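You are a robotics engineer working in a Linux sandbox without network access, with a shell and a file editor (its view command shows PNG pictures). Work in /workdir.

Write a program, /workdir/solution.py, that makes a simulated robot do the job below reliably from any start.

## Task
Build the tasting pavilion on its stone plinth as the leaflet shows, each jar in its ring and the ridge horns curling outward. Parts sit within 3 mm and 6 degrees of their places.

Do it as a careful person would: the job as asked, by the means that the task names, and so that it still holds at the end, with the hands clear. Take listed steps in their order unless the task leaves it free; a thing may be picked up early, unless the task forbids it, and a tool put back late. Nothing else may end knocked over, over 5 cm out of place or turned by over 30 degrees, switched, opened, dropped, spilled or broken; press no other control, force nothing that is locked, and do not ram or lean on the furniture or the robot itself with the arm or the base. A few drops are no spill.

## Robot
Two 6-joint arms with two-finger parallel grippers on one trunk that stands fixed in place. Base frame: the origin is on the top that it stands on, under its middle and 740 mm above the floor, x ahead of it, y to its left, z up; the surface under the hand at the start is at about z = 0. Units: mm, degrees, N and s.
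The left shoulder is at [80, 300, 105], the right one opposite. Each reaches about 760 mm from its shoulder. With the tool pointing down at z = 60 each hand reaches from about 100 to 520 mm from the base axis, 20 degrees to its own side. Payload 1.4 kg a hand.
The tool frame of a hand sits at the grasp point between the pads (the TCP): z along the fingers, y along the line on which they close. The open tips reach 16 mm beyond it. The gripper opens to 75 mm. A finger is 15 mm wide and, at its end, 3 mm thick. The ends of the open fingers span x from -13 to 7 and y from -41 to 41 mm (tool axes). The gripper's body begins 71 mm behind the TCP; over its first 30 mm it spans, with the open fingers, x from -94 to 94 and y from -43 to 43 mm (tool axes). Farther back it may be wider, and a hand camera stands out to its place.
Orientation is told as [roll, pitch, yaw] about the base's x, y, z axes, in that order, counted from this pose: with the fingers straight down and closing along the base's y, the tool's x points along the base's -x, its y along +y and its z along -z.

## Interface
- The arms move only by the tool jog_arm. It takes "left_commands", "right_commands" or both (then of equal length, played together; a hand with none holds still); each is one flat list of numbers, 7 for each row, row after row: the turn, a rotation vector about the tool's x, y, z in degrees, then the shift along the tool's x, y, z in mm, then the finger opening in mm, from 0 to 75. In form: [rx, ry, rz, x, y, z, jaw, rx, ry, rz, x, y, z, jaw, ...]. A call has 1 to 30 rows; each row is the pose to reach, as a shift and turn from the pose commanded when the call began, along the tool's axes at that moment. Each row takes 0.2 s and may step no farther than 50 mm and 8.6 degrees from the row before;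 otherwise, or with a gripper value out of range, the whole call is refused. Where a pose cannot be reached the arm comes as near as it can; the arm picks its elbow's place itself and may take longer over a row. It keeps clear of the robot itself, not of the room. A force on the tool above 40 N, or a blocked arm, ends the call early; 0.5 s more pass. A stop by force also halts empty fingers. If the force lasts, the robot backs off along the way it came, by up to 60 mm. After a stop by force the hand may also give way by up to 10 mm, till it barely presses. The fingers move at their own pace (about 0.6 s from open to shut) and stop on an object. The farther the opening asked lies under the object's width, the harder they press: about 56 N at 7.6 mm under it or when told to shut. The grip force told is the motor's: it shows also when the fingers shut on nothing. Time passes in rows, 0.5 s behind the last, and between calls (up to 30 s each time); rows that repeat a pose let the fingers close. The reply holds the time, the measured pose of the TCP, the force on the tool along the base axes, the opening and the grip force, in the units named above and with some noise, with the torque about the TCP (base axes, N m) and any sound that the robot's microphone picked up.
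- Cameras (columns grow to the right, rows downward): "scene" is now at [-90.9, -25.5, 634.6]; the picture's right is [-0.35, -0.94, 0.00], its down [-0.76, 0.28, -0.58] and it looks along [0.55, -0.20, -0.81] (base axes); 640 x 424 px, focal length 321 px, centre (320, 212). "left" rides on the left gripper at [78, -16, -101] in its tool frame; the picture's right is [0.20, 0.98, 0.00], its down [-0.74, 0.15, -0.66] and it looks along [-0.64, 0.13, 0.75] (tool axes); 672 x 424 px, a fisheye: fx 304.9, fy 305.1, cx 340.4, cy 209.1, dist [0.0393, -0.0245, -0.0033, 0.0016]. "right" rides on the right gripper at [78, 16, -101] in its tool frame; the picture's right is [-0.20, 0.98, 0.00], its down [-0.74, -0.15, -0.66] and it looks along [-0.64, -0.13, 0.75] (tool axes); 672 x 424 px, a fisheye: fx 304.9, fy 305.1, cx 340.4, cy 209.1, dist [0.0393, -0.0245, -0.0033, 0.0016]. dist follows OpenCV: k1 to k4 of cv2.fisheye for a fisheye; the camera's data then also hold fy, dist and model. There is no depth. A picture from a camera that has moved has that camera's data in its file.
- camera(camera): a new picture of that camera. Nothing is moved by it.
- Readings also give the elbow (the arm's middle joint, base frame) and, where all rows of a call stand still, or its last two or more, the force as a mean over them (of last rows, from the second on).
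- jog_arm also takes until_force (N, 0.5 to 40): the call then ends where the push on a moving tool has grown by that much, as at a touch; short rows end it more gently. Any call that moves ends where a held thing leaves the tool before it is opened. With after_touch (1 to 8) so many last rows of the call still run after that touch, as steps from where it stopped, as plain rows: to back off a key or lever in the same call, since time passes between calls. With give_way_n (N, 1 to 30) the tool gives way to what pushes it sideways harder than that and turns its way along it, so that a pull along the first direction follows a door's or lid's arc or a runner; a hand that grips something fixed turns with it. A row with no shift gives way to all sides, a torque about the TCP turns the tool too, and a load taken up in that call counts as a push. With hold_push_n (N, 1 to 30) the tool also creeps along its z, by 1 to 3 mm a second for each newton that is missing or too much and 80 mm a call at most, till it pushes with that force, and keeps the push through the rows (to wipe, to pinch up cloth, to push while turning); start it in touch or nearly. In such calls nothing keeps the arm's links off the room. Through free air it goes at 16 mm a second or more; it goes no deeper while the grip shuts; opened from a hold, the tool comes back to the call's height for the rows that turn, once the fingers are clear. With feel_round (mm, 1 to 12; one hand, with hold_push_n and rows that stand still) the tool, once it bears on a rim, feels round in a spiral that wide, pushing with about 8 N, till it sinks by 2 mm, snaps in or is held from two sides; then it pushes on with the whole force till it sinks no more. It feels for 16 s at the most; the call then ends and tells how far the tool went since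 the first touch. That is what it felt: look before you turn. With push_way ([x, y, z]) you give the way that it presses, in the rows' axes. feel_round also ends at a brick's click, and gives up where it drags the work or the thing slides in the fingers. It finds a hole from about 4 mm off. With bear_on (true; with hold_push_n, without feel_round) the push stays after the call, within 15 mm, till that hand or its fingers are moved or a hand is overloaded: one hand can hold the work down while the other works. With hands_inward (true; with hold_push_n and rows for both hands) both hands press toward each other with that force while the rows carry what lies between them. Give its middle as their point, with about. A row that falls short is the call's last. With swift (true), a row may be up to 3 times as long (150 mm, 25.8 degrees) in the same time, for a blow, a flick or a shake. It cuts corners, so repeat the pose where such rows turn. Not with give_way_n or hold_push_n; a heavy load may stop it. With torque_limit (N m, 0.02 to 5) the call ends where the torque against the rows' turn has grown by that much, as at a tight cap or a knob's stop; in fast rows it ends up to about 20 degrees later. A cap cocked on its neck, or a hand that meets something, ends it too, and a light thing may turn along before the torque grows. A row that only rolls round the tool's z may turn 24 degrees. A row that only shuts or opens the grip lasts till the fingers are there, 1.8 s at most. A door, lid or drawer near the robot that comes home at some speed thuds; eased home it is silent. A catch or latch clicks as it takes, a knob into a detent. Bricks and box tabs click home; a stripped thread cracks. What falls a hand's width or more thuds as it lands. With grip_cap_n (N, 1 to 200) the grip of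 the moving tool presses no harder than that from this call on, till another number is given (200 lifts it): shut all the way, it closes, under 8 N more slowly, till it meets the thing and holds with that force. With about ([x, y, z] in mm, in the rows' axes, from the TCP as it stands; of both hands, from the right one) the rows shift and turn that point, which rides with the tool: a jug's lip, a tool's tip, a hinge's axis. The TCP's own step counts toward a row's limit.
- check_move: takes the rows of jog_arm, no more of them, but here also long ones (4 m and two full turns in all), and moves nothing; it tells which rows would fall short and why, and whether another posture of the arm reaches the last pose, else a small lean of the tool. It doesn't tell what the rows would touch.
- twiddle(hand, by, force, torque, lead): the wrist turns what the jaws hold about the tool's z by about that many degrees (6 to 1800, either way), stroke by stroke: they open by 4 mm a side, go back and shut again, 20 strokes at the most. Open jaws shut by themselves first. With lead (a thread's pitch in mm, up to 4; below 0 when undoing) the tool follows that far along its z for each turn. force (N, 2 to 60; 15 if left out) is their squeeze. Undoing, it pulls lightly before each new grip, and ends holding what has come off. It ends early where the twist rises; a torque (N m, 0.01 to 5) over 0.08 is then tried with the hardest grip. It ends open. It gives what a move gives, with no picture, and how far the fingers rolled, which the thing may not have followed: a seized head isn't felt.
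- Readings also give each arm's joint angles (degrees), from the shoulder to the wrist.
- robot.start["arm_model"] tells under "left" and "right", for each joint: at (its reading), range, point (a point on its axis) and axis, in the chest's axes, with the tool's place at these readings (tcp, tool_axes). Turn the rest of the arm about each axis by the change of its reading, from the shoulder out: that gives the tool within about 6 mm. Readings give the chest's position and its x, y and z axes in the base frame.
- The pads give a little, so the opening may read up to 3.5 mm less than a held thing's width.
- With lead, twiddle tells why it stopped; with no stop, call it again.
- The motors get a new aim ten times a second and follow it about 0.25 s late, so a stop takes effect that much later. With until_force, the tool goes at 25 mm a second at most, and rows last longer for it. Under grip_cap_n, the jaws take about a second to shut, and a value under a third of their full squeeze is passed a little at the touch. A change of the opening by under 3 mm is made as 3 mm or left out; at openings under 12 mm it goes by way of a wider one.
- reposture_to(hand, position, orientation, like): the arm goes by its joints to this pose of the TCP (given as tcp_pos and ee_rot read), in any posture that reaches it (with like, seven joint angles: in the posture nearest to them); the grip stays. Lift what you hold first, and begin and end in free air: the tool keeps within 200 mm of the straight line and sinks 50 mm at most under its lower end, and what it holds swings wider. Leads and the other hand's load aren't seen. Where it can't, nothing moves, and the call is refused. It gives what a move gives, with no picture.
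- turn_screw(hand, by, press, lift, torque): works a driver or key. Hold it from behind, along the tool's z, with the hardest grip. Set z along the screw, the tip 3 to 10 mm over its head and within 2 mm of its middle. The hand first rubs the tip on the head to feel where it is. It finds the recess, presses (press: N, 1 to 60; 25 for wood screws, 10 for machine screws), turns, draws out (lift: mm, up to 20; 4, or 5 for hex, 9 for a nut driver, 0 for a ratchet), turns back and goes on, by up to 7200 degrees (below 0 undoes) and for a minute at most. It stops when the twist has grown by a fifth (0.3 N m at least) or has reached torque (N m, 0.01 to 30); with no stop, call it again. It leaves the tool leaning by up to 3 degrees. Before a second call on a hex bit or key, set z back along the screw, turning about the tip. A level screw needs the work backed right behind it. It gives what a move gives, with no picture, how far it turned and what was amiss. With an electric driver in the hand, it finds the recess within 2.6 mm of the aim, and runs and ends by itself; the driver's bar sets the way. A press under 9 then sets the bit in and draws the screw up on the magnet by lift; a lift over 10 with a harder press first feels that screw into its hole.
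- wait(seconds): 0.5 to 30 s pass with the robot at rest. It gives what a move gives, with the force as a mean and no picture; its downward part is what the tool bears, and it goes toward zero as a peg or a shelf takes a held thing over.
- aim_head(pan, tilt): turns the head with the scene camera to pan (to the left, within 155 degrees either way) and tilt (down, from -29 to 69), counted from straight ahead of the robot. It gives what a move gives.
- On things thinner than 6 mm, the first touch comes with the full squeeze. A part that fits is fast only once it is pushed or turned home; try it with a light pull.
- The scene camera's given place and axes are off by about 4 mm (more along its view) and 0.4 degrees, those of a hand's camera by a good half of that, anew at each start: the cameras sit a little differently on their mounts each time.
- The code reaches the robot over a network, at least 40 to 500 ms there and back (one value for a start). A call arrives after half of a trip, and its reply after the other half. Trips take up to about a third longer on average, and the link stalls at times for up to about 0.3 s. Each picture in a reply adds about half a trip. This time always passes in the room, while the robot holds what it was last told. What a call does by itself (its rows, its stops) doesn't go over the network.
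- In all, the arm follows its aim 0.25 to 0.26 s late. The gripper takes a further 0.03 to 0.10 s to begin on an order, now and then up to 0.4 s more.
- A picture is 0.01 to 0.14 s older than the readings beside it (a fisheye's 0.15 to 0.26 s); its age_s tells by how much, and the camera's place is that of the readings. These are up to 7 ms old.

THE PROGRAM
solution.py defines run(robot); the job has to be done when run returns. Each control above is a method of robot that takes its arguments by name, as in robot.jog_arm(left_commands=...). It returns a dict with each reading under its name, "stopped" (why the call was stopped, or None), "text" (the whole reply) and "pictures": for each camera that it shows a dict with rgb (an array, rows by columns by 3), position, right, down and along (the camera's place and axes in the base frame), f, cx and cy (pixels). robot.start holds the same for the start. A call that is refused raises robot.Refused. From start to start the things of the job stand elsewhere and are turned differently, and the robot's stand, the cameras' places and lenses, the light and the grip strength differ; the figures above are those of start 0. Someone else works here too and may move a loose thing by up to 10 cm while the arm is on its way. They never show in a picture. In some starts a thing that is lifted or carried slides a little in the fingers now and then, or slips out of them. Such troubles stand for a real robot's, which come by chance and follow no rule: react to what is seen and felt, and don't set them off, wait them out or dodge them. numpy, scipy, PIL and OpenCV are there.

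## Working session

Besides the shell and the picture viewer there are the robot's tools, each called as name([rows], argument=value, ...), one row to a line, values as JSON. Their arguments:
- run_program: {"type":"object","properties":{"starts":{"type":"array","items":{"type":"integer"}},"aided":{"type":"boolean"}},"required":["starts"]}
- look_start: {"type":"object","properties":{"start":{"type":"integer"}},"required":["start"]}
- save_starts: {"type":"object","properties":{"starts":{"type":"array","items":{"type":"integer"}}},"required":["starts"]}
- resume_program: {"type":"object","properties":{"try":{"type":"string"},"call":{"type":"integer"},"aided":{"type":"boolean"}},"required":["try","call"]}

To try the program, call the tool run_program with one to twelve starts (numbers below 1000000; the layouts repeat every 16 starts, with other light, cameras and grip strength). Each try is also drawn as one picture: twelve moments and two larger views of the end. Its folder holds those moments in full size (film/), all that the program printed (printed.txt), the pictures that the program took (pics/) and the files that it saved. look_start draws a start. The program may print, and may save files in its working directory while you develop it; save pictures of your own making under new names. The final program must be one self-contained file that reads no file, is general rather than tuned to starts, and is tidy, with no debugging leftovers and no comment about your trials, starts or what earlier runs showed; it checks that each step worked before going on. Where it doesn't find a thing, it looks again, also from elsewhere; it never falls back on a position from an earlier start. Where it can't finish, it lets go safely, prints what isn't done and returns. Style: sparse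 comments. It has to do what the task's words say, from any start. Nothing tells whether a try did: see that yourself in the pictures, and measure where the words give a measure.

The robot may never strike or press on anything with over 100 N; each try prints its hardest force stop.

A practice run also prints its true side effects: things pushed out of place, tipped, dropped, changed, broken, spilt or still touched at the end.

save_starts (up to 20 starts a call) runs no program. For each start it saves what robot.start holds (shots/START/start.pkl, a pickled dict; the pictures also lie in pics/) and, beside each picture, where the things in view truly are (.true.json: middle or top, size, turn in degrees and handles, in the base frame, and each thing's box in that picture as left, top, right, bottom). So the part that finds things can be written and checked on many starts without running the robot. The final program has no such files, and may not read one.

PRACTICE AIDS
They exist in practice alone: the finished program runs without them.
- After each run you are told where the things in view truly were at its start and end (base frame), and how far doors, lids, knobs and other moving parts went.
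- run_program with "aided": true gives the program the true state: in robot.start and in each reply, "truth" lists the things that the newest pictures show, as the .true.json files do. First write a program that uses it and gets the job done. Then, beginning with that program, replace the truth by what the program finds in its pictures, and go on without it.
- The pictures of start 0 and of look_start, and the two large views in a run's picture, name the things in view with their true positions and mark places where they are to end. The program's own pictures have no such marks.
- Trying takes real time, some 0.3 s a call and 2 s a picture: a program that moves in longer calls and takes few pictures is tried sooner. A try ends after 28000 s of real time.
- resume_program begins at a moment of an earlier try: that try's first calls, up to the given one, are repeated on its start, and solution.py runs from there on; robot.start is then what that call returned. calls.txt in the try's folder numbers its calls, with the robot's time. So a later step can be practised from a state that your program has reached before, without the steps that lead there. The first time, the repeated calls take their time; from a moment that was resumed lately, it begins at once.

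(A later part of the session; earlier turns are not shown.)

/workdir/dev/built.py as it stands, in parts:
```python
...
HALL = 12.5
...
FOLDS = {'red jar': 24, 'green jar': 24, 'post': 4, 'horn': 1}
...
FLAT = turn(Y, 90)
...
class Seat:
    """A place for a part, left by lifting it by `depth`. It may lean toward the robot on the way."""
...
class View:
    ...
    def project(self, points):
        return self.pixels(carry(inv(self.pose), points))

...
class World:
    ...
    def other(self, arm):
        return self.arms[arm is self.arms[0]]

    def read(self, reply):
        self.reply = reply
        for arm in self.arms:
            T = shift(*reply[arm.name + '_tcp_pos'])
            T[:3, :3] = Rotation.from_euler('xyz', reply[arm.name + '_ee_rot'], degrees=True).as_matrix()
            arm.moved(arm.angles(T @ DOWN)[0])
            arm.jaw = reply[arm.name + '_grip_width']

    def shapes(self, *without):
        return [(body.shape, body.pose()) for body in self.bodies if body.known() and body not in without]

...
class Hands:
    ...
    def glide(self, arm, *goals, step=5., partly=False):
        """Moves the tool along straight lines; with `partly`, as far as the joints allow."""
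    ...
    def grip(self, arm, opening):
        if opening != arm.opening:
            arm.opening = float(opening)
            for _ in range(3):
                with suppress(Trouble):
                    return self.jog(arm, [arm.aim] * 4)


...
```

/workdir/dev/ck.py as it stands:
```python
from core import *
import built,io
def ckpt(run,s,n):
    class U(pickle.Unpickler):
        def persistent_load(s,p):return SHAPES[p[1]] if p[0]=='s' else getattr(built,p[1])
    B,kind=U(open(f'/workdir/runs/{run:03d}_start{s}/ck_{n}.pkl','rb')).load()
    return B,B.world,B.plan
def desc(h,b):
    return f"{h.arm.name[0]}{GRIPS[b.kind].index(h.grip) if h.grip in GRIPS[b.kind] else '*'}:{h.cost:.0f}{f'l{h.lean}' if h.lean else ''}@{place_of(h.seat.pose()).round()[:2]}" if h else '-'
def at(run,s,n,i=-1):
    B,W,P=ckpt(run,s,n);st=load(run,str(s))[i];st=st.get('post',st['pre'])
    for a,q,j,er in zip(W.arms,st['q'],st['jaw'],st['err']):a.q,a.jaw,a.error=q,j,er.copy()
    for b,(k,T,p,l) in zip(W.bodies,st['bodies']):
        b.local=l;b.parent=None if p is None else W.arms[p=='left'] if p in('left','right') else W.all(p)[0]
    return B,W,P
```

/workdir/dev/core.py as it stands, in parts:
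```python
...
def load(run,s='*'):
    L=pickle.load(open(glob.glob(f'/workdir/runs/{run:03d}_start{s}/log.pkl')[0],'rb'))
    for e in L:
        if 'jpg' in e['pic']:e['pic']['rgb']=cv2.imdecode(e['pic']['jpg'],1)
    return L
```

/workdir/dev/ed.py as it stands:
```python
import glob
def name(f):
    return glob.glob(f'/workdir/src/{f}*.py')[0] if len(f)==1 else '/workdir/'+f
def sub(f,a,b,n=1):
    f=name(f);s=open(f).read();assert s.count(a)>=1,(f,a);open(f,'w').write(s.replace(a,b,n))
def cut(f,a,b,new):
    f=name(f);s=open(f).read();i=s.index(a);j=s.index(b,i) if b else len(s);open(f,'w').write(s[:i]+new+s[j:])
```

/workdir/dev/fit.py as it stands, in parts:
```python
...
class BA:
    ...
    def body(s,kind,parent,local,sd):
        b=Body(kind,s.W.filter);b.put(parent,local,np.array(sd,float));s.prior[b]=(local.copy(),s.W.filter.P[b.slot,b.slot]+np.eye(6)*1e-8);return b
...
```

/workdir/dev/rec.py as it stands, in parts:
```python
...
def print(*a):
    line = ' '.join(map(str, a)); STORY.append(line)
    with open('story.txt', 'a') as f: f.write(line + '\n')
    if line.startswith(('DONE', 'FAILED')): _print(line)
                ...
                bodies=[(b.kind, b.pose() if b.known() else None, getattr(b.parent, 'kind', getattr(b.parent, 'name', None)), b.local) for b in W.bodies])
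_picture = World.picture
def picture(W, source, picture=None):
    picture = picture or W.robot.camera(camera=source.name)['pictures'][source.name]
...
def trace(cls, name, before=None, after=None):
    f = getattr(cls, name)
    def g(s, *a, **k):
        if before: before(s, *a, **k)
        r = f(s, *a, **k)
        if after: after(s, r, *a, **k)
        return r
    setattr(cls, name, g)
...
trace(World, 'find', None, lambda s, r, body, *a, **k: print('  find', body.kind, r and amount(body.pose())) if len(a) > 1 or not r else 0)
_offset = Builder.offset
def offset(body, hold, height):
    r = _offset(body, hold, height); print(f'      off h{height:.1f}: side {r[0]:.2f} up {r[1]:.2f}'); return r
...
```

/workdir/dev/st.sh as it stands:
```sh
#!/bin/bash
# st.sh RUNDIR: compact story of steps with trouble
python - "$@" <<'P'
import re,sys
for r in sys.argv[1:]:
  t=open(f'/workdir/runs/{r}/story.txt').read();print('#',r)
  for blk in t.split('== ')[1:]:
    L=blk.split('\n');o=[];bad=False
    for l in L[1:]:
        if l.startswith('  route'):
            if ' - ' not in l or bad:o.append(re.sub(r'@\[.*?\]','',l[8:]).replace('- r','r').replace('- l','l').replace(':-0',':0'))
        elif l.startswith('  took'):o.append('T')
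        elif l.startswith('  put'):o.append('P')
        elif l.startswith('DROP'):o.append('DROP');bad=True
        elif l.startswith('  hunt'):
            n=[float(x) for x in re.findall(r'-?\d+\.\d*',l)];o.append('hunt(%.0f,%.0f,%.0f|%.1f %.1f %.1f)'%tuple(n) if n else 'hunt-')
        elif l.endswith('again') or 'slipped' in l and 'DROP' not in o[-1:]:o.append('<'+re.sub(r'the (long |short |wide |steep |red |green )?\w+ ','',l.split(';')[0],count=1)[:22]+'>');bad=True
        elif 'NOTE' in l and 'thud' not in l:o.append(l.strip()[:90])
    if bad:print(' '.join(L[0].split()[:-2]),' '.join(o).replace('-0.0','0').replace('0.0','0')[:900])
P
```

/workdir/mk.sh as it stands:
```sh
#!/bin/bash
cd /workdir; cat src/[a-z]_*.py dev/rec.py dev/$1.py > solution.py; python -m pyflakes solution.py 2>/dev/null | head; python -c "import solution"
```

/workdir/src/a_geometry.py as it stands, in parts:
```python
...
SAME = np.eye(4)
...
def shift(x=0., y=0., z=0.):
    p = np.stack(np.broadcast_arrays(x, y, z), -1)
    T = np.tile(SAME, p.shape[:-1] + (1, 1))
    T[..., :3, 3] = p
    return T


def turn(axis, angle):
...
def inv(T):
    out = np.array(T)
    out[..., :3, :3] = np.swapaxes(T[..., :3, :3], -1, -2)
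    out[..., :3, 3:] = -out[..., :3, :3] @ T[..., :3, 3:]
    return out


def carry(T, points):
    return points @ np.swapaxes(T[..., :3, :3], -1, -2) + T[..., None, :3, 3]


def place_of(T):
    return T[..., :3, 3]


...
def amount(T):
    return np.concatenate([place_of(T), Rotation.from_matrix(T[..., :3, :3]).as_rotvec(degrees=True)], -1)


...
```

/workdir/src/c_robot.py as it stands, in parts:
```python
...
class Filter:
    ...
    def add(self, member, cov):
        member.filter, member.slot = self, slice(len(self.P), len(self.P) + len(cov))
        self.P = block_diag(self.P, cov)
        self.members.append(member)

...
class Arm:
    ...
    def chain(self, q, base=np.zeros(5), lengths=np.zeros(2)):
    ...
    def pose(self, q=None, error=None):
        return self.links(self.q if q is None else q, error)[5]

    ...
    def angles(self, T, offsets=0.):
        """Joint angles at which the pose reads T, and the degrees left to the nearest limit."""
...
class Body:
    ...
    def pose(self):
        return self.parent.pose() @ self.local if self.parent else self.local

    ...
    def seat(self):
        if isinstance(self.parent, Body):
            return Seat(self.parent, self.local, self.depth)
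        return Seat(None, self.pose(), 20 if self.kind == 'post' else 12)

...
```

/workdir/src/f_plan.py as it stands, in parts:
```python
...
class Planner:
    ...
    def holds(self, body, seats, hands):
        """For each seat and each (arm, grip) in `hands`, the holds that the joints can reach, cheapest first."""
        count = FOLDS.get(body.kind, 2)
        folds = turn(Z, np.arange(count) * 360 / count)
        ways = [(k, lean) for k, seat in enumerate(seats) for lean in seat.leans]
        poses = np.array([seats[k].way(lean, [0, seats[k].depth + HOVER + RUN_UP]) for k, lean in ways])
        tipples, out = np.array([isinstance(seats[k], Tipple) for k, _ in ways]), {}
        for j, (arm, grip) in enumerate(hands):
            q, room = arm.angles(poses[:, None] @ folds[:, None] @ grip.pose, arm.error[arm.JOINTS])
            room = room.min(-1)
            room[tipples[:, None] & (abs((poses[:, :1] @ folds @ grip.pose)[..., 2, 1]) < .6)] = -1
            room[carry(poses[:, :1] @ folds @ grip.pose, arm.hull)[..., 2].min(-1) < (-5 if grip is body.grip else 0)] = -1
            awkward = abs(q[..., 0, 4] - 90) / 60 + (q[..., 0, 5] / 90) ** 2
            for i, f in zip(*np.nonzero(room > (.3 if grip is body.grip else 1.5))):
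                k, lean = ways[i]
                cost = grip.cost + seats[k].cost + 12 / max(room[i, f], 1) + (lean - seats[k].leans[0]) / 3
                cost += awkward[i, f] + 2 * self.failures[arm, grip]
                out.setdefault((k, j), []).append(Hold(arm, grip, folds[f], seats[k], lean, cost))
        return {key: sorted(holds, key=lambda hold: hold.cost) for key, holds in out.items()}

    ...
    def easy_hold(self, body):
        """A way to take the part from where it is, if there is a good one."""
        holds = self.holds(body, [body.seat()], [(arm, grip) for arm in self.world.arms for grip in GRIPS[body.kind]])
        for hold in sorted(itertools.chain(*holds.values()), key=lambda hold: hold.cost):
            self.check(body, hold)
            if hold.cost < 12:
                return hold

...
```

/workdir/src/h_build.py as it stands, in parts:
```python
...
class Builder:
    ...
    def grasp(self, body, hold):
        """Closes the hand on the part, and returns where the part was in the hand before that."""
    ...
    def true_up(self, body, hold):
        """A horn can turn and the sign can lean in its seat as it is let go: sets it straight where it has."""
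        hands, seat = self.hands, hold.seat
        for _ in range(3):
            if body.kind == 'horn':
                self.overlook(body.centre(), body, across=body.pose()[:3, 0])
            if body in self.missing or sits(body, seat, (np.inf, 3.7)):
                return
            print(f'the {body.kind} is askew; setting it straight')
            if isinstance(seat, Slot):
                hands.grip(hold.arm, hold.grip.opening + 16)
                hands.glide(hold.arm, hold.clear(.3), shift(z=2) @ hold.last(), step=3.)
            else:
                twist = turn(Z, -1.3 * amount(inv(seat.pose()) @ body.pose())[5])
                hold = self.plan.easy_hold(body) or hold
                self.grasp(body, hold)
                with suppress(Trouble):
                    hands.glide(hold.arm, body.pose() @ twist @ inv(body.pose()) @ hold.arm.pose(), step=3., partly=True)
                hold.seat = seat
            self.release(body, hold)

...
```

```bash
cd /workdir && grep -c "out of reach\|fell short" runs/022*/story.txt; cat src/[a-z]_*.py > /tmp/final.py; python -m pyflakes /tmp/final.py; awk 'length>120{print FILENAME":"FNR": "$0}' src/*.py; python - <<'E'
import re,ast
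s=open('/tmp/final.py').read();t=ast.parse(s)
names=set()
for n in ast.walk(t):
    if isinstance(n,(ast.FunctionDef,ast.ClassDef)):names.add(n.name)
    if isinstance(n,ast.Attribute) and isinstance(n.ctx,ast.Store):names.add(n.attr)
    if isinstance(n,ast.Name) and isinstance(n.ctx,ast.Store):names.add(n.id)
    if isinstance(n,ast.arg):names.add(n.arg)
print([n for n in names if len(re.findall(r'\b'+n+r'\b',s))<2])
print([m for m in set(re.findall(r'self\.(\w+)',s)) if len(re.findall(r'\.'+m+r'\b',s))<2 and 'def '+m not in s])
E
```

```text
runs/022_start23/story.txt:2
runs/022_start25/story.txt:0
runs/022_start26/story.txt:0
runs/022_start28/story.txt:0
runs/022_start29/story.txt:0
runs/022_start83/story.txt:0
src/b_parts.py:16:     rings = [(a + taper, b + taper, foot), (a, b, top), (c, d, top), (c - 2.5, d - 2.5, top - 3), (c - 2.5, d - 2.5, foot)]
src/b_parts.py:111:     'steep roof': [pinch((0, 0, above(60, tilt)), 0, tilt, 65, 5, abs(tilt - 35) / 20) for tilt in (20, 35, 42, 50, 58, 66)]
src/b_parts.py:141: LYING = {'horn': [FLAT, turn(X, 180) @ FLAT, SAME, turn(X, 69), turn(X, -90)], 'post': [FLAT], 'sign': [SAME, turn(X, 90), FLAT],
src/b_parts.py:149:         out.append((SAME, {'leaflet': (-45, 45), 'plinth': (0, 360), 'rack': (0, 360)}.get(kind, (0, 360 // FOLDS.get(kind, 2)))))
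src/c_robot.py:21:     outline = [(7, 3, -54), (7, 1, 15), (-7, 1, 15), (-28, 1.5, -5), (-45, 3, -24), (-63, 4, -39), (-80, 5, -47), (-96, 6, -52)]
src/d_vision.py:319:         return sum(sample(cv2.GaussianBlur(image, (0, 0), blur), view.project(points)) for view, image in zip(views, images))
src/d_vision.py:362:         marks.append(((*(corners[i] + sides[i] - along * (ends[i] - s) + 7 * along[::-1] * [1, -1]), 0), 'table', .3 / 36))
src/e_world.py:64:         return not any(shape.hides(place_of(inv(T) @ eye), carry(inv(T), point[None]), 14) for shape, T in self.shapes(*without))
src/e_world.py:161:         others = [T @ over for over in turns] + [poses[np.einsum('ijk,jk->i', poses[:, :3, :3], T[:3, :3]).argmax()] for poses in level]
src/f_plan.py:90:                 if arm.angles(arm.chain(part)[5])[1].min() < least or body and (T @ body.local)[:, 2, 2].min() < upright:
src/f_plan.py:167:             room[carry(poses[:, :1] @ folds @ grip.pose, arm.hull)[..., 2].min(-1) < (-5 if grip is body.grip else 0)] = -1
src/f_plan.py:313:             out += [Seat(world.rack, T @ turn(Z, yaw), depth) for yaw in range(0, 360, 90 if body.kind == 'horn' else 360)
src/h_build.py:356:                     hands.glide(hold.arm, body.pose() @ twist @ inv(body.pose()) @ hold.arm.pose(), step=3., partly=True)
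src/h_build.py:361:         """Sets a part in a slot upright with one open finger, then with the other. Returns the shift to between them."""
['run']
['BASE', 'reply', 'TOOL', 'SAG', 'MOUNT', 'LENGTHS']
python3.13: No module named pyflakes
```

```bash
cd /workdir && grep -B3 -A2 "out of reach\|fell short" runs/022_start23/story.txt | cut -c1-260; sed -n '/^CELL/,$p' src/d_vision.py
```

```text
    look 115 n323 right plin(356,0.72,0.72,1.2) long(119,0.69,0.83,0.4)
    look 116 n325 scene plin(233,0.78,0.87,0.1) long(34,0.77,0.84,0.4)
    look 117 n326 right plin(388,0.72,0.79,2.4) long(119,0.69,0.84,0.2)
   NOTE 329 jog_arm None ["left hand out of reach, approached as far as the arm can: row 11 (row 11: the arm would meet the robot's body; short by 9.0 mm and 0.0 degrees)", "left joints allow a turn about the tool's z of: [70.0, -90.0]"]
      off h0.0: side 3.54 up 30.86
the arm fell short; trying again
  route - r*:8l6@[ 279. -297.]
    look 118 n333 right plin(389,0.72,0.79,0.9) long(119,0.68,0.83,0.1)
CELL = 3.
GRID = np.mgrid[-60:840:CELL, -840:540:CELL].transpose(1, 2, 0)


class Evidence:
    """What colours a set of views shows in level planes over the table, where nothing known covers it."""

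    def __init__(self, views, blockers):
        self.views, self.masks, self.cache = views, [view.bare(blockers) for view in views], {}

    def plane(self, name, z):
        """From -1 (surely another colour) over 0 (unseen) to 1."""
        if z not in self.cache:
            points = np.dstack([GRID, np.full(GRID.shape[:2], z)])
            pixels = [view.project(points) for view in self.views]
            self.cache[z] = [(u, sample(mask, u) * view.shows(u))
                             for u, mask, view in zip(pixels, self.masks, self.views)]
        if (name, z) not in self.cache:
            total = sum(seen * (2 * sample(view.colour_map(name), u) - 1)
                        for view, (u, seen) in zip(self.views, self.cache[z]))
            self.cache[name, z] = total / np.maximum(sum(seen for _, seen in self.cache[z]), 1)
        return self.cache[name, z]

    def candidates(self, marks, period, allowed, count=4):
        """The likeliest places and turns of a pattern of marks (point, colour, weight) on the table."""
        points, names, weights = (np.array(column) for column in zip(*marks))
        level = 6 if points[:, 2].max() < 80 else 10
        planes = [self.plane(name, level * round(z / level)) for name, z in zip(names, points[:, 2])]
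        reach = norm(points[:, :2], axis=1).max()
        pad = int(reach / CELL) + 2
        rows, cols = np.nonzero(allowed)
        r0, r1, c0, c1 = rows.min(), rows.max() + 1, cols.min(), cols.max() + 1
        padded = {id(p): np.pad(p, pad).astype(np.float32) for p in planes}
        yaws = np.arange(*period, min(15, 400 / reach))
        scores = np.zeros((len(yaws), r1 - r0, c1 - c0), np.float32)
        for score, yaw in zip(scores, yaws):
            cells = np.rint(carry(turn(Z, yaw), points)[:, :2] / CELL).astype(int) + pad
            for (i, j), plane, weight in zip(cells, planes, weights):
                cv2.scaleAdd(padded[id(plane)][r0 + i:r1 + i, c0 + j:c1 + j], weight, score, score)
        best, which, out = np.where(allowed[r0:r1, c0:c1], scores.max(0), -1), scores.argmax(0), []
        for _ in range(count):
            i, j = np.unravel_index(best.argmax(), best.shape)
            out.append((best[i, j], shift(*GRID[r0 + i, c0 + j]) @ turn(Z, yaws[which[i, j]])))
            best[max(i - 4, 0):i + 5, max(j - 4, 0):j + 5] = -1
        return out


def strewn(views, kind, shapes, near, count=8):
    """Poses of any tilt near a point in which a part covers what is new in all the views."""
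    shape = SHAPES[kind]
    coloured = np.isin(shape.colour, list(COLOURS))
    points = (shape.skin - .7 * shape.facing)[coloured][:40] - shape.heart
    images = [view.novelty(set(shape.colour[coloured]), shapes) for view in views]

    def evidence(points, blur):
        return sum(sample(cv2.GaussianBlur(image, (0, 0), blur), view.project(points)) for view, image in zip(views, images))

    cells = np.mgrid[-200:200:5, -200:200:5, 3:140:5].reshape(3, 80, -1).transpose(1, 2, 0) + near * (1, 1, 0)
    scores = evidence(cells, 2)
    seeds = cells[scores >= min(.8 * scores.max(), np.sort(scores.ravel())[-int(3 * shape.radius)])]
    poses = turn(Z, RANDOM.uniform(0, 360, 400)) @ RANDOM.choice([SAME] + [rest for rest, _ in rests(kind)], 400)
    poses[:120, :3, :3] = Rotation.from_quat(RANDOM.normal(size=(120, 4))).as_matrix()
    poses[:, :3, 3] = RANDOM.choice(seeds, 400)
    poses = poses @ shift(*RANDOM.choice(points, 400).T * -RANDOM.random(400))
    for scale, keep in zip(np.geomspace(1, .1, 14), np.geomspace(300, 90, 14).astype(int)):
        steps = RANDOM.normal(size=(len(poses), 20, 6)) * np.repeat([3 + shape.radius / 5, 12], 3) * scale
        steps[:, 0] = steps[:, 1:8, 3:] = 0
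        tries = poses[:, None] @ motion(steps.reshape(-1, 6)).reshape(len(poses), 20, 4, 4)
        spots = carry(tries, points)
        scores = evidence(spots, .5 + 2 * scale).mean(-1) + spots[..., 2].min(-1).clip(None, 0) / 10
        best = np.argsort(-scores.max(1))[:keep]
        poses = tries[best, scores[best].argmax(1)]
    out = []
    for T in poses @ shift(*-shape.heart):
        corners = carry(T, shape.corners)
        if all(cdist(corners, carry(other, shape.corners)).min(1).max() > 6 for other in out):
            out.append(T)
    return out[:count]


def pattern(pieces):
    """Marks for shapes that lie together on the table: their colours, and bare table all around."""
    inside = []
    for k, (shape, T) in enumerate(pieces):
        sky = shape.middle + 900 * T[2, :3]
        up = (shape.facing @ T[2, :3] > -.1) & ~shape.hides(sky, shape.skin + shape.facing, .5)
        for name in sorted(set(shape.colour) & set(COLOURS)):
            i = np.flatnonzero(up & (shape.colour == name))
            i = i[:max(8, 70 * len(i) // up.sum()) // (6 if k else 1)]
            inside += [(p, name) for p in carry(T, shape.skin[i] - 1.5 * shape.facing[i])]
    hull = ConvexHull(carry(pieces[0][1], pieces[0][0].corners)[:, :2])
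    corners = hull.points[hull.vertices]
    sides = np.roll(corners, -1, 0) - corners
    ends = np.cumsum(norm(sides, axis=1))
    marks = [(p, name, .7 / len(inside)) for p, name in inside]
    for s in (np.arange(36) + .5) / 36 * ends[-1]:
        i = np.searchsorted(ends, s)
        along = unit(sides[i])
        marks.append(((*(corners[i] + sides[i] - along * (ends[i] - s) + 7 * along[::-1] * [1, -1]), 0), 'table', .3 / 36))
    return marks


def leaflet_pattern():
    """The sheet's blank margin, with no paper beside it and bare table before it."""
    foot, top = SHAPES['leaflet'].corners[:2] * [1, 0, 1]
    marks = []
    for y in np.linspace(-200, 200, 15):
        marks += [(foot + (top - foot) * 10 / 265 + (0, y, 0), 'paper', 1), (foot + (-10, y, 0), 'table', 1)]
    for z, side in itertools.product(range(20, 240, 30), (-1, 1)):
        p = foot + (top - foot) * z / 265
        marks += [(p + (0, side * 204, 0), 'paper', 1), (p + (0, side * 220, 0), 'paper', -1)]
    return [(p, name, weight / len(marks)) for p, name, weight in marks]
```

```bash
cd /workdir/dev && python - <<'E'
from ed import *
sub('b','''    rings = [(a + taper, b + taper, foot), (a, b, top), (c, d, top), (c - 2.5, d - 2.5, top - 3), (c - 2.5, d - 2.5, foot)]
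''','''    rings = [(a + taper, b + taper, foot), (a, b, top), (c, d, top)] + [(c - 2.5, d - 2.5, h) for h in (top - 3, foot)]
''')
sub('b','''abs(tilt - 35) / 20) for tilt in (20, 35, 42, 50, 58, 66)]''','''abs(tilt - 35) / 20)
                   for tilt in (20, 35, 42, 50, 58, 66)]''')
sub('b','''turn(X, -90)], 'post': [FLAT], 'sign': [SAME, turn(X, 90), FLAT],
         'red jar': [FLAT],''','''turn(X, -90)], 'sign': [SAME, turn(X, 90), FLAT],
         'post': [FLAT], 'red jar': [FLAT],''')
sub('b','''        out.append((SAME, {'leaflet': (-45, 45), 'plinth': (0, 360), 'rack': (0, 360)}.get(kind, (0, 360 // FOLDS.get(kind, 2)))))
''','''        periods = {'leaflet': (-45, 45), 'plinth': (0, 360), 'rack': (0, 360)}
        out.append((SAME, periods.get(kind, (0, 360 // FOLDS.get(kind, 2)))))
''')
sub('c','''(-45, 3, -24), (-63, 4, -39),''','''(-45, 3, -24),
               (-63, 4, -39),''')
sub('d','''view.project(points)) for view, image in zip(views, images))''','''view.project(points))
                   for view, image in zip(views, images))''')
sub('d','''        marks.append(((*(corners[i] + sides[i] - along * (ends[i] - s) + 7 * along[::-1] * [1, -1]), 0), 'table', .3 / 36))
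''','''        outside = corners[i] + sides[i] - along * (ends[i] - s) + 7 * along[::-1] * [1, -1]
        marks.append(((*outside, 0), 'table', .3 / 36))
''')
sub('e','''point[None]), 14) for shape, T in self.shapes(*without))''','''point[None]), 14)
                       for shape, T in self.shapes(*without))''')
sub('e','''        others = [T @ over for over in turns] + [poses[np.einsum('ijk,jk->i', poses[:, :3, :3], T[:3, :3]).argmax()] for poses in level]
''','''        others = [T @ over for over in turns]
        others += [poses[np.einsum('ijk,jk->i', poses[:, :3, :3], T[:3, :3]).argmax()] for poses in level]
''')
sub('f','''                if arm.angles(arm.chain(part)[5])[1].min() < least or body and (T @ body.local)[:, 2, 2].min() < upright:
''','''                tipped = body and (T @ body.local)[:, 2, 2].min() < upright
                if tipped or arm.angles(arm.chain(part)[5])[1].min() < least:
''')
sub('f','''            room = room.min(-1)
            room[tipples[:, None] & (abs((poses[:, :1] @ folds @ grip.pose)[..., 2, 1]) < .6)] = -1
            room[carry(poses[:, :1] @ folds @ grip.pose, arm.hull)[..., 2].min(-1) < (-5 if grip is body.grip else 0)] = -1
''','''            room, seated = room.min(-1), poses[:, :1] @ folds @ grip.pose
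            room[tipples[:, None] & (abs(seated[..., 2, 1]) < .6)] = -1
            room[carry(seated, arm.hull)[..., 2].min(-1) < (-5 if grip is body.grip else 0)] = -1
''')
sub('f','''            out += [Seat(world.rack, T @ turn(Z, yaw), depth) for yaw in range(0, 360, 90 if body.kind == 'horn' else 360)
''','''            out += [Seat(world.rack, T @ turn(Z, yaw), depth)
                    for yaw in range(0, 360, 90 if body.kind == 'horn' else 360)
''')
sub('h','''                twist = turn(Z, -1.3 * amount(inv(seat.pose()) @ body.pose())[5])
                hold = self.plan.easy_hold(body) or hold
                self.grasp(body, hold)
                with suppress(Trouble):
                    hands.glide(hold.arm, body.pose() @ twist @ inv(body.pose()) @ hold.arm.pose(), step=3., partly=True)
''','''                twist = body.pose() @ turn(Z, -1.3 * amount(inv(seat.pose()) @ body.pose())[5]) @ inv(body.pose())
                hold = self.plan.easy_hold(body) or hold
                self.grasp(body, hold)
                with suppress(Trouble):
                    hands.glide(hold.arm, twist @ hold.arm.pose(), step=3., partly=True)
''')
sub('h','''"""Sets a part in a slot upright with one open finger, then with the other. Returns the shift to between them."""''',
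'''"""Sets a part in a slot upright with each open finger in turn. Returns the shift that clears both."""''')
sub('e','''        self.reply = reply
''','')
sub('dev/rec.py','''_picture = World.picture
''','''_read = World.read
def read(W, reply):
    W.reply = reply; _read(W, reply)
World.read = read
_picture = World.picture
''')
sub('dev/rec.py','''_offset = Builder.offset
''','''trace(Builder, 'true_up', None, lambda s, r, body, hold: print('  trued', body.kind, amount(inv(hold.seat.pose() @ hold.fold) @ body.pose())))
_offset = Builder.offset
''')
sub('dev/st.sh',"l.endswith('again')","l.endswith(('again','straight'))")
E
cd ..; awk 'length>120{print FILENAME":"FNR": "$0}' src/*.py; ./mk.sh full
```

```text
(no output)
```

run_program(starts=[30,32,33,37,38,99])

```text
start 30: the program ran to its end; ended at 1528 s after 744 calls; force stops 0; side effects: none; picture: runs/025_start30/film.png
truly, at the start (base frame, mm): teak post middle [265.0, 213.0, 79.0], turned -94.0 degrees; teak post middle [260.0, 154.0, 79.0], turned -94.0 degrees; teak post middle [256.0, 94.0, 79.0], turned -94.0 degrees; teak post middle [252.0, 34.0, 79.0], turned -94.0 degrees; jam tasting jar middle [459.0, -308.0, 32.0], turned 77.0 degrees; choco tasting jar middle [480.0, -466.0, 32.0], turned -17.0 degrees; long beam middle [99.0, 117.0, 6.0], turned 85.0 degrees; long beam middle [394.0, 139.0, 6.0], turned -95.0 degrees; short beam middle [462.0, 153.0, 6.0], turned 75.0 degrees; short beam middle [383.0, -13.0, 6.0], turned -2.0 degrees; wide roof middle [212.0, -531.0, 31.0], turned -146.0 degrees; steep roof middle [566.0, -212.0, 37.0], turned 136.0 degrees; ridge horn middle [205.0, 77.0, 27.0], turned -94.0 degrees; ridge horn middle [201.0, 22.0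, 27.0], turned -94.0 degrees; tasting sign middle [210.0, 187.0, 35.0], turned -94.0 degrees; stone plinth middle [257.0, -200.0, 21.0], turned -90.0 degrees
truly, at the end (base frame, mm): teak post middle [222.0, -130.0, 89.0], turned -180.0 degrees; teak post middle [222.0, -270.0, 89.0], turned -180.0 degrees; teak post middle [318.0, -130.0, 89.0], turned -180.0 degrees; teak post middle [318.0, -270.0, 89.0], turned 180.0 degrees; jam tasting jar middle [270.0, -172.0, 52.0], turned 104.0 degrees; choco tasting jar middle [271.0, -226.0, 52.0], turned 73.0 degrees; long beam middle [221.0, -200.0, 141.0], turned -90.0 degrees; short beam middle [270.0, -129.0, 153.0], turned 0.0 degrees; short beam middle [270.0, -270.0, 153.0], turned 0.0 degrees; wide roof middle [271.0, -201.0, 168.0], turned -90.0 degrees; steep roof middle [271.0, -201.0, 224.0], turned 90.0 degrees; ridge horn middle [271.0, -230.0, 266.0], turned -90.0 degrees; ridge horn middle [271.0, -171.0, 266.0], turned 90.0 degrees; tasting sign middle [175.0, -201.0, 45.0], turned -90.0 degrees
DONE 744 1527.3 1680 ['The pavilion is built.']

start 32: the program ran to its end; ended at 1314 s after 665 calls; force stops 0; side effects: none; picture: runs/025_start32/film.png
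truly, at the start (base frame, mm): teak post middle [294.0, 128.0, 79.0], turned -90.0 degrees; teak post middle [295.0, 68.0, 79.0], turned -90.0 degrees; teak post middle [295.0, 8.0, 79.0], turned -90.0 degrees; teak post middle [295.0, -52.0, 79.0], turned -90.0 degrees; jam tasting jar middle [503.0, -306.0, 32.0], turned 1.0 degrees; choco tasting jar middle [581.0, -364.0, 32.0], turned -53.0 degrees; long beam middle [403.0, 8.0, 6.0], turned -90.0 degrees; long beam middle [149.0, 156.0, 6.0], turned 92.0 degrees; short beam middle [479.0, 34.0, 6.0], turned 86.0 degrees; short beam middle [400.0, -119.0, 6.0], turned 5.0 degrees; wide roof middle [297.0, -621.0, 31.0], turned 168.0 degrees; steep roof middle [562.0, -542.0, 37.0], turned 64.0 degrees; ridge horn middle [245.0, -13.0, 27.0], turned -90.0 degrees; ridge horn middle [245.0, -68.0, 27.0], turned -90.0 degrees; tasting sign middle [242.0, 98.0, 35.0], turned -90.0 degrees; stone plinth middle [307.0, -300.0, 21.0], turned -90.0 degrees
truly, at the end (base frame, mm): teak post middle [272.0, -230.0, 89.0], turned -180.0 degrees; teak post middle [272.0, -370.0, 89.0], turned 180.0 degrees; teak post middle [368.0, -230.0, 89.0], turned -180.0 degrees; teak post middle [368.0, -370.0, 89.0], turned 179.0 degrees; jam tasting jar middle [320.0, -272.0, 52.0], turned 16.0 degrees; choco tasting jar middle [321.0, -327.0, 52.0], turned -38.0 degrees; long beam middle [271.0, -300.0, 141.0], turned 90.0 degrees; long beam middle [368.0, -301.0, 141.0], turned -90.0 degrees; short beam middle [320.0, -230.0, 153.0], turned 0.0 degrees; short beam middle [320.0, -370.0, 153.0], turned -1.0 degrees; wide roof middle [320.0, -300.0, 168.0], turned -90.0 degrees; steep roof middle [320.0, -300.0, 224.0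], turned 91.0 degrees; ridge horn middle [321.0, -329.0, 266.0], turned -89.0 degrees; ridge horn middle [320.0, -270.0, 266.0], turned 91.0 degrees; tasting sign middle [226.0, -300.0, 45.0], turned -90.0 degrees
DONE 665 1313.3 1394 ['The pavilion is built.']

start 33: the program ran to its end; ended at 1426 s after 718 calls; force stops 0; side effects: none; picture: runs/025_start33/film.png
truly, at the start (base frame, mm): teak post middle [183.0, 133.0, 79.0], turned -67.0 degrees; teak post middle [207.0, 78.0, 79.0], turned -67.0 degrees; teak post middle [230.0, 22.0, 79.0], turned -67.0 degrees; teak post middle [253.0, -33.0, 79.0], turned -67.0 degrees; jam tasting jar middle [456.0, -680.0, 32.0], turned -173.0 degrees; choco tasting jar middle [662.0, -479.0, 32.0], turned -90.0 degrees; long beam middle [383.0, -9.0, 6.0], turned 75.0 degrees; long beam middle [511.0, -271.0, 6.0], turned -68.0 degrees; short beam middle [510.0, 73.0, 6.0], turned -68.0 degrees; short beam middle [416.0, 211.0, 6.0], turned -118.0 degrees; wide roof middle [193.0, -551.0, 31.0], turned -78.0 degrees; steep roof middle [444.0, -501.0, 37.0], turned -116.0 degrees; ridge horn middle [192.0, -16.0, 27.0], turned -67.0 degrees; ridge horn middle [213.0, -66.0, 27.0], turned -67.0 degrees; tasting sign middle [146.0, 85.0, 35.0], turned -67.0 degrees; stone plinth middle [307.0, -250.0, 21.0], turned -90.0 degrees
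truly, at the end (base frame, mm): teak post middle [272.0, -180.0, 89.0], turned -180.0 degrees; teak post middle [272.0, -320.0, 89.0], turned -180.0 degrees; teak post middle [368.0, -180.0, 89.0], turned -89.0 degrees; teak post middle [368.0, -320.0, 89.0], turned -89.0 degrees; jam tasting jar middle [320.0, -222.0, 52.0], turned -112.0 degrees; choco tasting jar middle [320.0, -276.0, 52.0], turned -47.0 degrees; long beam middle [369.0, -250.0, 141.0], turned 90.0 degrees; long beam middle [271.0, -250.0, 141.0], turned 90.0 degrees; short beam middle [320.0, -179.0, 153.0], turned 180.0 degrees; wide roof middle [321.0, -250.0, 168.0], turned -90.0 degrees; steep roof middle [321.0, -249.0, 224.0], turned -89.0 degrees; ridge horn middle [321.0, -279.0, 266.0], turned -89.0 degrees; ridge horn middle [320.0, -220.0, 266.0], turned 90.0 degrees; tasting sign middle [225.0, -250.0, 45.0], turned -90.0 degrees
DONE 718 1425.5 1439 ['The pavilion is built.']

start 37: the program ran to its end; ended at 1429 s after 746 calls; force stops 0; side effects: none; picture: runs/025_start37/film.png
truly, at the start (base frame, mm): teak post middle [240.0, 190.0, 79.0], turned -110.0 degrees; teak post middle [220.0, 134.0, 79.0], turned -110.0 degrees; teak post middle [200.0, 77.0, 79.0], turned -110.0 degrees; teak post middle [180.0, 20.0, 79.0], turned -110.0 degrees; jam tasting jar middle [543.0, -458.0, 32.0], turned -144.0 degrees; choco tasting jar middle [613.0, -318.0, 32.0], turned -164.0 degrees; long beam middle [360.0, 98.0, 6.0], turned -112.0 degrees; long beam middle [470.0, 168.0, 6.0], turned -85.0 degrees; short beam middle [452.0, -34.0, 6.0], turned 95.0 degrees; short beam middle [539.0, 108.0, 6.0], turned -92.0 degrees; wide roof middle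 [293.0, -486.0, 31.0], turned -4.0 degrees; steep roof middle [493.0, -316.0, 37.0], turned -118.0 degrees; ridge horn middle [146.0, 74.0, 27.0], turned -110.0 degrees; ridge horn middle [127.0, 23.0, 27.0], turned -110.0 degrees; tasting sign middle [180.0, 179.0, 35.0], turned -110.0 degrees; stone plinth middle [307.0, -200.0, 21.0], turned -90.0 degrees
truly, at the end (base frame, mm): teak post middle [272.0, -130.0, 89.0], turned -180.0 degrees; teak post middle [272.0, -270.0, 89.0], turned -180.0 degrees; teak post middle [368.0, -130.0, 89.0], turned -180.0 degrees; jam tasting jar middle [320.0, -172.0, 52.0], turned -101.0 degrees; choco tasting jar middle [320.0, -226.0, 52.0], turned -120.0 degrees; wide roof middle [322.0, -199.0, 168.0], turned 90.0 degrees; steep roof middle [322.0, -200.0, 224.0], turned 90.0 degrees; ridge horn middle [322.0, -229.0, 266.0], turned -90.0 degrees; ridge horn middle [322.0, -171.0, 266.0], turned 89.0 degrees; tasting sign middle [225.0, -201.0, 45.0], turned -90.0 degrees
DONE 746 1428.8 1614 ['The pavilion is built.']

start 38: the program ran to its end; ended at 1627 s after 764 calls; force stops 0; side effects: none; picture: runs/025_start38/film.png
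truly, at the start (base frame, mm): teak post middle [187.0, 186.0, 79.0], turned -59.0 degrees; teak post middle [218.0, 135.0, 79.0], turned -59.0 degrees; teak post middle [249.0, 84.0, 79.0], turned -59.0 degrees; teak post middle [280.0, 32.0, 79.0], turned -59.0 degrees; jam tasting jar middle [163.0, -352.0, 32.0], turned 142.0 degrees; choco tasting jar middle [550.0, -416.0, 32.0], turned -21.0 degrees; long beam middle [359.0, 138.0, 6.0], turned -89.0 degrees; long beam middle [410.0, 143.0, 6.0], turned 94.0 degrees; short beam middle [489.0, 92.0, 6.0], turned -87.0 degrees; short beam middle [482.0, -154.0, 6.0], turned 109.0 degrees; wide roof middle [389.0, -573.0, 31.0], turned 102.0 degrees; steep roof middle [595.0, -317.0, 37.0], turned 93.0 degrees; ridge horn middle [216.0, 40.0, 27.0], turned -59.0 degrees; ridge horn middle [245.0, -7.0, 27.0], turned -59.0 degrees; tasting sign middle [157.0, 133.0, 35.0], turned -59.0 degrees; leaflet middle [617.0, 168.0, 133.0], turned -90.0 degrees
truly, at the end (base frame, mm): teak post middle [272.0, -130.0, 89.0], turned 180.0 degrees; teak post middle [272.0, -270.0, 89.0], turned -90.0 degrees; teak post middle [368.0, -270.0, 89.0], turned -90.0 degrees; jam tasting jar middle [320.0, -173.0, 52.0], turned 174.0 degrees; choco tasting jar middle [320.0, -226.0, 52.0], turned 44.0 degrees; long beam middle [368.0, -200.0, 141.0], turned -90.0 degrees; long beam middle [272.0, -199.0, 141.0], turned 90.0 degrees; short beam middle [321.0, -129.0, 153.0], turned -180.0 degrees; short beam middle [320.0, -269.0, 153.0], turned 0.0 degrees; wide roof middle [321.0, -200.0, 168.0], turned 90.0 degrees; steep roof middle [322.0, -200.0, 224.0], turned 90.0 degrees; ridge horn middle [322.0, -230.0, 266.0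], turned -91.0 degrees; ridge horn middle [322.0, -170.0, 266.0], turned 90.0 degrees; tasting sign middle [225.0, -199.0, 45.0], turned -90.0 degrees
DONE 764 1626.8 1610 ['The pavilion is built.']

start 99: the program ran to its end; ended at 1790 s after 814 calls; force stops 0; side effects: none; picture: runs/025_start99/film.png
truly, at the start (base frame, mm): teak post middle [178.0, 86.0, 79.0], turned -72.0 degrees; teak post middle [197.0, 29.0, 79.0], turned -72.0 degrees; teak post middle [215.0, -28.0, 79.0], turned -72.0 degrees; teak post middle [233.0, -85.0, 79.0], turned -72.0 degrees; jam tasting jar middle [413.0, -427.0, 32.0], turned 136.0 degrees; choco tasting jar middle [539.0, -323.0, 32.0], turned -171.0 degrees; long beam middle [172.0, 191.0, 6.0], turned -154.0 degrees; long beam middle [339.0, 35.0, 6.0], turned -92.0 degrees; short beam middle [380.0, -54.0, 6.0], turned 88.0 degrees; short beam middle [455.0, -297.0, 6.0], turned -78.0 degrees; wide roof middle [225.0, -656.0, 31.0], turned 137.0 degrees; steep roof middle [463.0, -597.0, 37.0], turned 52.0 degrees; ridge horn middle [174.0, -63.0, 27.0], turned -72.0 degrees; ridge horn middle [190.0, -115.0, 27.0], turned -72.0 degrees; tasting sign middle [137.0, 41.0, 35.0], turned -72.0 degrees; stone plinth middle [257.0, -300.0, 21.0], turned -90.0 degrees
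truly, at the end (base frame, mm): teak post middle [222.0, -230.0, 89.0], turned -180.0 degrees; teak post middle [222.0, -370.0, 89.0], turned 90.0 degrees; jam tasting jar middle [270.0, -272.0, 52.0], turned 150.0 degrees; choco tasting jar middle [270.0, -326.0, 52.0], turned -140.0 degrees; wide roof middle [271.0, -300.0, 168.0], turned -90.0 degrees; steep roof middle [271.0, -299.0, 224.0], turned 90.0 degrees; ridge horn middle [271.0, -329.0, 266.0], turned -90.0 degrees; ridge horn middle [271.0, -270.0, 266.0], turned 90.0 degrees; tasting sign middle [175.0, -301.0, 45.0], turned -90.0 degrees
DONE 814 1789.2 1771 ['The pavilion is built.']
```

```bash
cd /workdir/dev && ./st.sh 025_start{30,32,33,37,38,99}; cat > r1.py <<'E'
from ck import *
import glob,re
for d in sorted(glob.glob('/workdir/runs/'+sys.argv[1])):
    run,s=int(d.split('/')[-1][:3]),d.split('start')[1]
    try:L=load(run,s)
    except Exception as e:continue
    t=open(d+'/story.txt').read()
    st=L[-1].get('post',L[-1]['pre']);bs=st['bodies'];pl=bs[0][1]@shift(HALL)
    o=[f"{k[:4]}{place_of(inv(pl)@T)[:2].round(1)}" for k,T,p,l in bs if 'roof' in k]+['long %.1f'%np.mean([place_of(inv(pl)@T)[0] for k,T,p,l in bs if k=='long beam'])]
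    blk=[b for b in t.split('== ')[1:] if b.startswith('wide')][-1].split('\n')
    print(run,s,*o)
    print('   ',*[re.sub(r'@\[.*?\]','',l[8:]) for l in blk if l.startswith('  route') and ' - ' not in l][-1:],*[l[6:] for l in blk if l.startswith('  took')][-1:],*[l[15:] for l in blk if l.startswith('  put')][-1:],[l[10:].replace('side ','').replace('up ','') for l in blk if l.startswith('      off')][-7:-2])
E
python r1.py '02[25]*'
```

```text
# 025_start30
short beam n396 r23:3 r23:3 <is not where it was> r23:2 r23:3 T r*:0 P
horn n544 l5:0 l5:0 l15:4 l15:6l3 T P l15:5 l15:7l3 T <did not go in> l*:8 <slid in the fingers> l*:9l6 <did not go in> l*:10 P l15:6 l15:8l3 T l*:4l6 P
# 025_start32
long beam n307 r35:1 r35:8l6 NOTE 321 jog_arm stopped in row 10 (right hand): the held thing left the tool; the command <stopped in row 10 (rig> <has slipped from the f> r44:2 r44:8l6 T r*:5l6 P
# 025_start33
# 025_start37
horn n551 r9:7 r9:3 T <did not go in> r*:3 P
# 025_start38
red jar n45 l5:2 l5:2 NOTE 55 jog_arm None ['left hand out of reach, approached as far as the arm can: row 7 (ro <fell short> l6:2 l6:2 T l*:0 P
# 025_start99
long beam n298 l27:0 l27:0 l7:5 l7:5 T P l15:4 l15:8l6 T <did not go in> l*:5l4 P
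horn n538 l5:-1 l5:4l45 r24:3 r24:5 T P r24:4 r24:6 NOTE 581 jog_arm stopped in row 9 (right hand): the held thing left the tool; the commande <stopped in row 9 (righ> <has slipped from the f> hunt(331,-94,4|-1.0 0 0) r24:7 r24:8 T r*:2 P
22 23 wide[0.2 0.1] stee[-0.1 -0.2] long 0.4
    r4:-0 r4:0  wide roof 14.9 in hand [-1.17 -0.8  -1.33  0.22 -0.44 -0.13]  [-0.24  0.01  0.09 -0.09  0.1   0.01] ['h12.9: 0.51 12.90', 'h6.1: 0.73 6.44', 'h-0.8: 0.55 0.92', 'h0.0: 0.55 0.92', 'h0.0: 0.67 1.19']
22 25 wide[0.8 1.2] stee[0.6 1.6] long 0.2
    r4:0 r4:1  wide roof 15.0 in hand [-0.43 -0.7  -1.02  0.36  0.23 -0.3 ]  [-0.06 -0.72  0.    0.1  -0.02  0.03] ['h12.9: 1.03 12.97', 'h6.1: 1.29 7.22', 'h-0.8: 1.34 0.97', 'h0.0: 1.34 0.97', 'h0.0: 1.49 0.68']
22 26 wide[ 0.7 -0.3] stee[ 0.8 -0.2] long -0.7
    r5:1 r5:1  wide roof 14.8 in hand [-1.46 -0.65 -0.32 -0.13 -0.17  0.14]  [-0.24  0.19  0.05 -0.   -0.04  0.02] ['h12.9: 0.47 12.70', 'h6.1: 1.36 6.46', 'h-0.8: 1.22 0.97', 'h0.0: 1.22 0.97', 'h0.0: 1.13 0.77']
22 28 wide[ 0.3 -0.3] stee[ 0.  -0.1] long 0.4
    r4:1 r4:0  wide roof 14.8 in hand [ 1.41 -0.74  0.47 -0.03  0.28  0.22]  [-0.02 -0.03  0.07 -0.01  0.03  0.15] ['h12.9: 0.11 12.66', 'h6.1: 0.71 5.91', 'h-0.8: 0.81 0.27', 'h0.0: 0.81 0.27', 'h0.0: 0.81 0.27']
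22 29 wide[ 0.7 -0.3] stee[0.9 0.2] long 0.1
    r5:0 r5:1  wide roof 14.8 in hand [-0.06 -0.8  -0.21  0.23 -0.01  0.01]  [ 0.09  0.3   0.03 -0.08 -0.05 -0.11] ['h12.9: 1.24 13.50', 'h6.1: 1.40 6.41', 'h-0.8: 1.00 0.80', 'h0.0: 1.00 0.80', 'h0.0: 1.03 1.19']
22 83 wide[ 0.3 -0.9] stee[ 1.3 -1.1] long -0.0
    r5:1 r5:1  wide roof 14.8 in hand [ 0.47 -0.79 -0.24  0.25  0.28  0.01]  [-0.1   0.73  0.05 -0.18 -0.04 -0.2 ] ['h12.9: 1.35 13.08', 'h6.1: 0.85 5.60', 'h-0.8: 1.03 0.77', 'h0.0: 1.03 0.77', 'h0.0: 1.04 0.07']
25 30 wide[ 1.1 -0.5] stee[ 1.3 -0.6] long -0.5
    r4:-0 r4:1  wide roof 14.7 in hand [-0.46 -0.78  0.63  0.1  -0.17 -0.13]  [-0.32  0.1   0.02 -0.04 -0.06 -0.09] ['h12.9: 1.05 11.93', 'h6.1: 0.43 6.80', 'h-0.8: 1.04 0.85', 'h0.0: 1.04 0.85', 'h0.0: 0.67 0.69']
25 32 wide[ 0.6 -0.1] stee[0.7 0.2] long 0.3
    r4:0 r4:0  wide roof 14.8 in hand [ 0.12 -0.82  0.69  0.35 -0.2  -0.04]  [-0.19  0.12  0.04 -0.06 -0.1  -0.27] ['h12.9: 0.48 13.15', 'h6.1: 1.28 5.94', 'h-0.8: 1.68 0.81', 'h0.0: 1.68 0.81', 'h0.0: 1.21 0.38']
25 33 wide[0.7 0.5] stee[1.2 0.7] long 0.3
    r4:1 r4:0  wide roof 14.8 in hand [ 0.74 -0.82 -0.01  0.12  0.12  0.16]  [ 0.25  0.33  0.06 -0.03  0.01  0.21] ['h12.9: 0.45 11.70', 'h6.1: 0.13 6.83', 'h-0.8: 1.27 0.74', 'h0.0: 1.27 0.74', 'h0.0: 1.19 0.78']
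25 37 wide[1.5 0.5] stee[1.9 0.4] long 0.8
    r4:0 r4:1  wide roof 14.8 in hand [ 0.22 -0.74 -1.07  0.1  -0.33 -0.06]  [-0.52 -0.34  0.05  0.05 -0.15  0.21] ['h12.9: 0.51 13.98', 'h6.1: 0.16 5.09', 'h-0.8: 1.07 0.64', 'h0.0: 1.07 0.64', 'h0.0: 1.35 0.56']
25 38 wide[0.9 0. ] stee[1.4 0.4] long 0.4
    r5:1 r5:1  wide roof 14.6 in hand [-0.16 -0.76  0.23  0.1   0.01 -0.1 ]  [ 0.33 -0.06  0.09 -0.05 -0.01  0.1 ] ['h12.9: 0.69 12.52', 'h6.1: 0.58 6.06', 'h-0.8: 1.33 1.11', 'h0.0: 1.33 1.11', 'h0.0: 1.68 1.05']
25 99 wide[1.  0.2] stee[1.4 0.4] long 0.0
    r5:1 r5:1  wide roof 14.7 in hand [-0.64 -0.75 -0.05 -0.11  0.16 -0.08]  [-0.57  0.01  0.08 -0.03  0.03 -0.09] ['h12.9: 1.42 11.91', 'h6.1: 1.22 6.48', 'h-0.8: 1.03 0.77', 'h0.0: 1.03 0.77', 'h0.0: 1.71 0.45']
```

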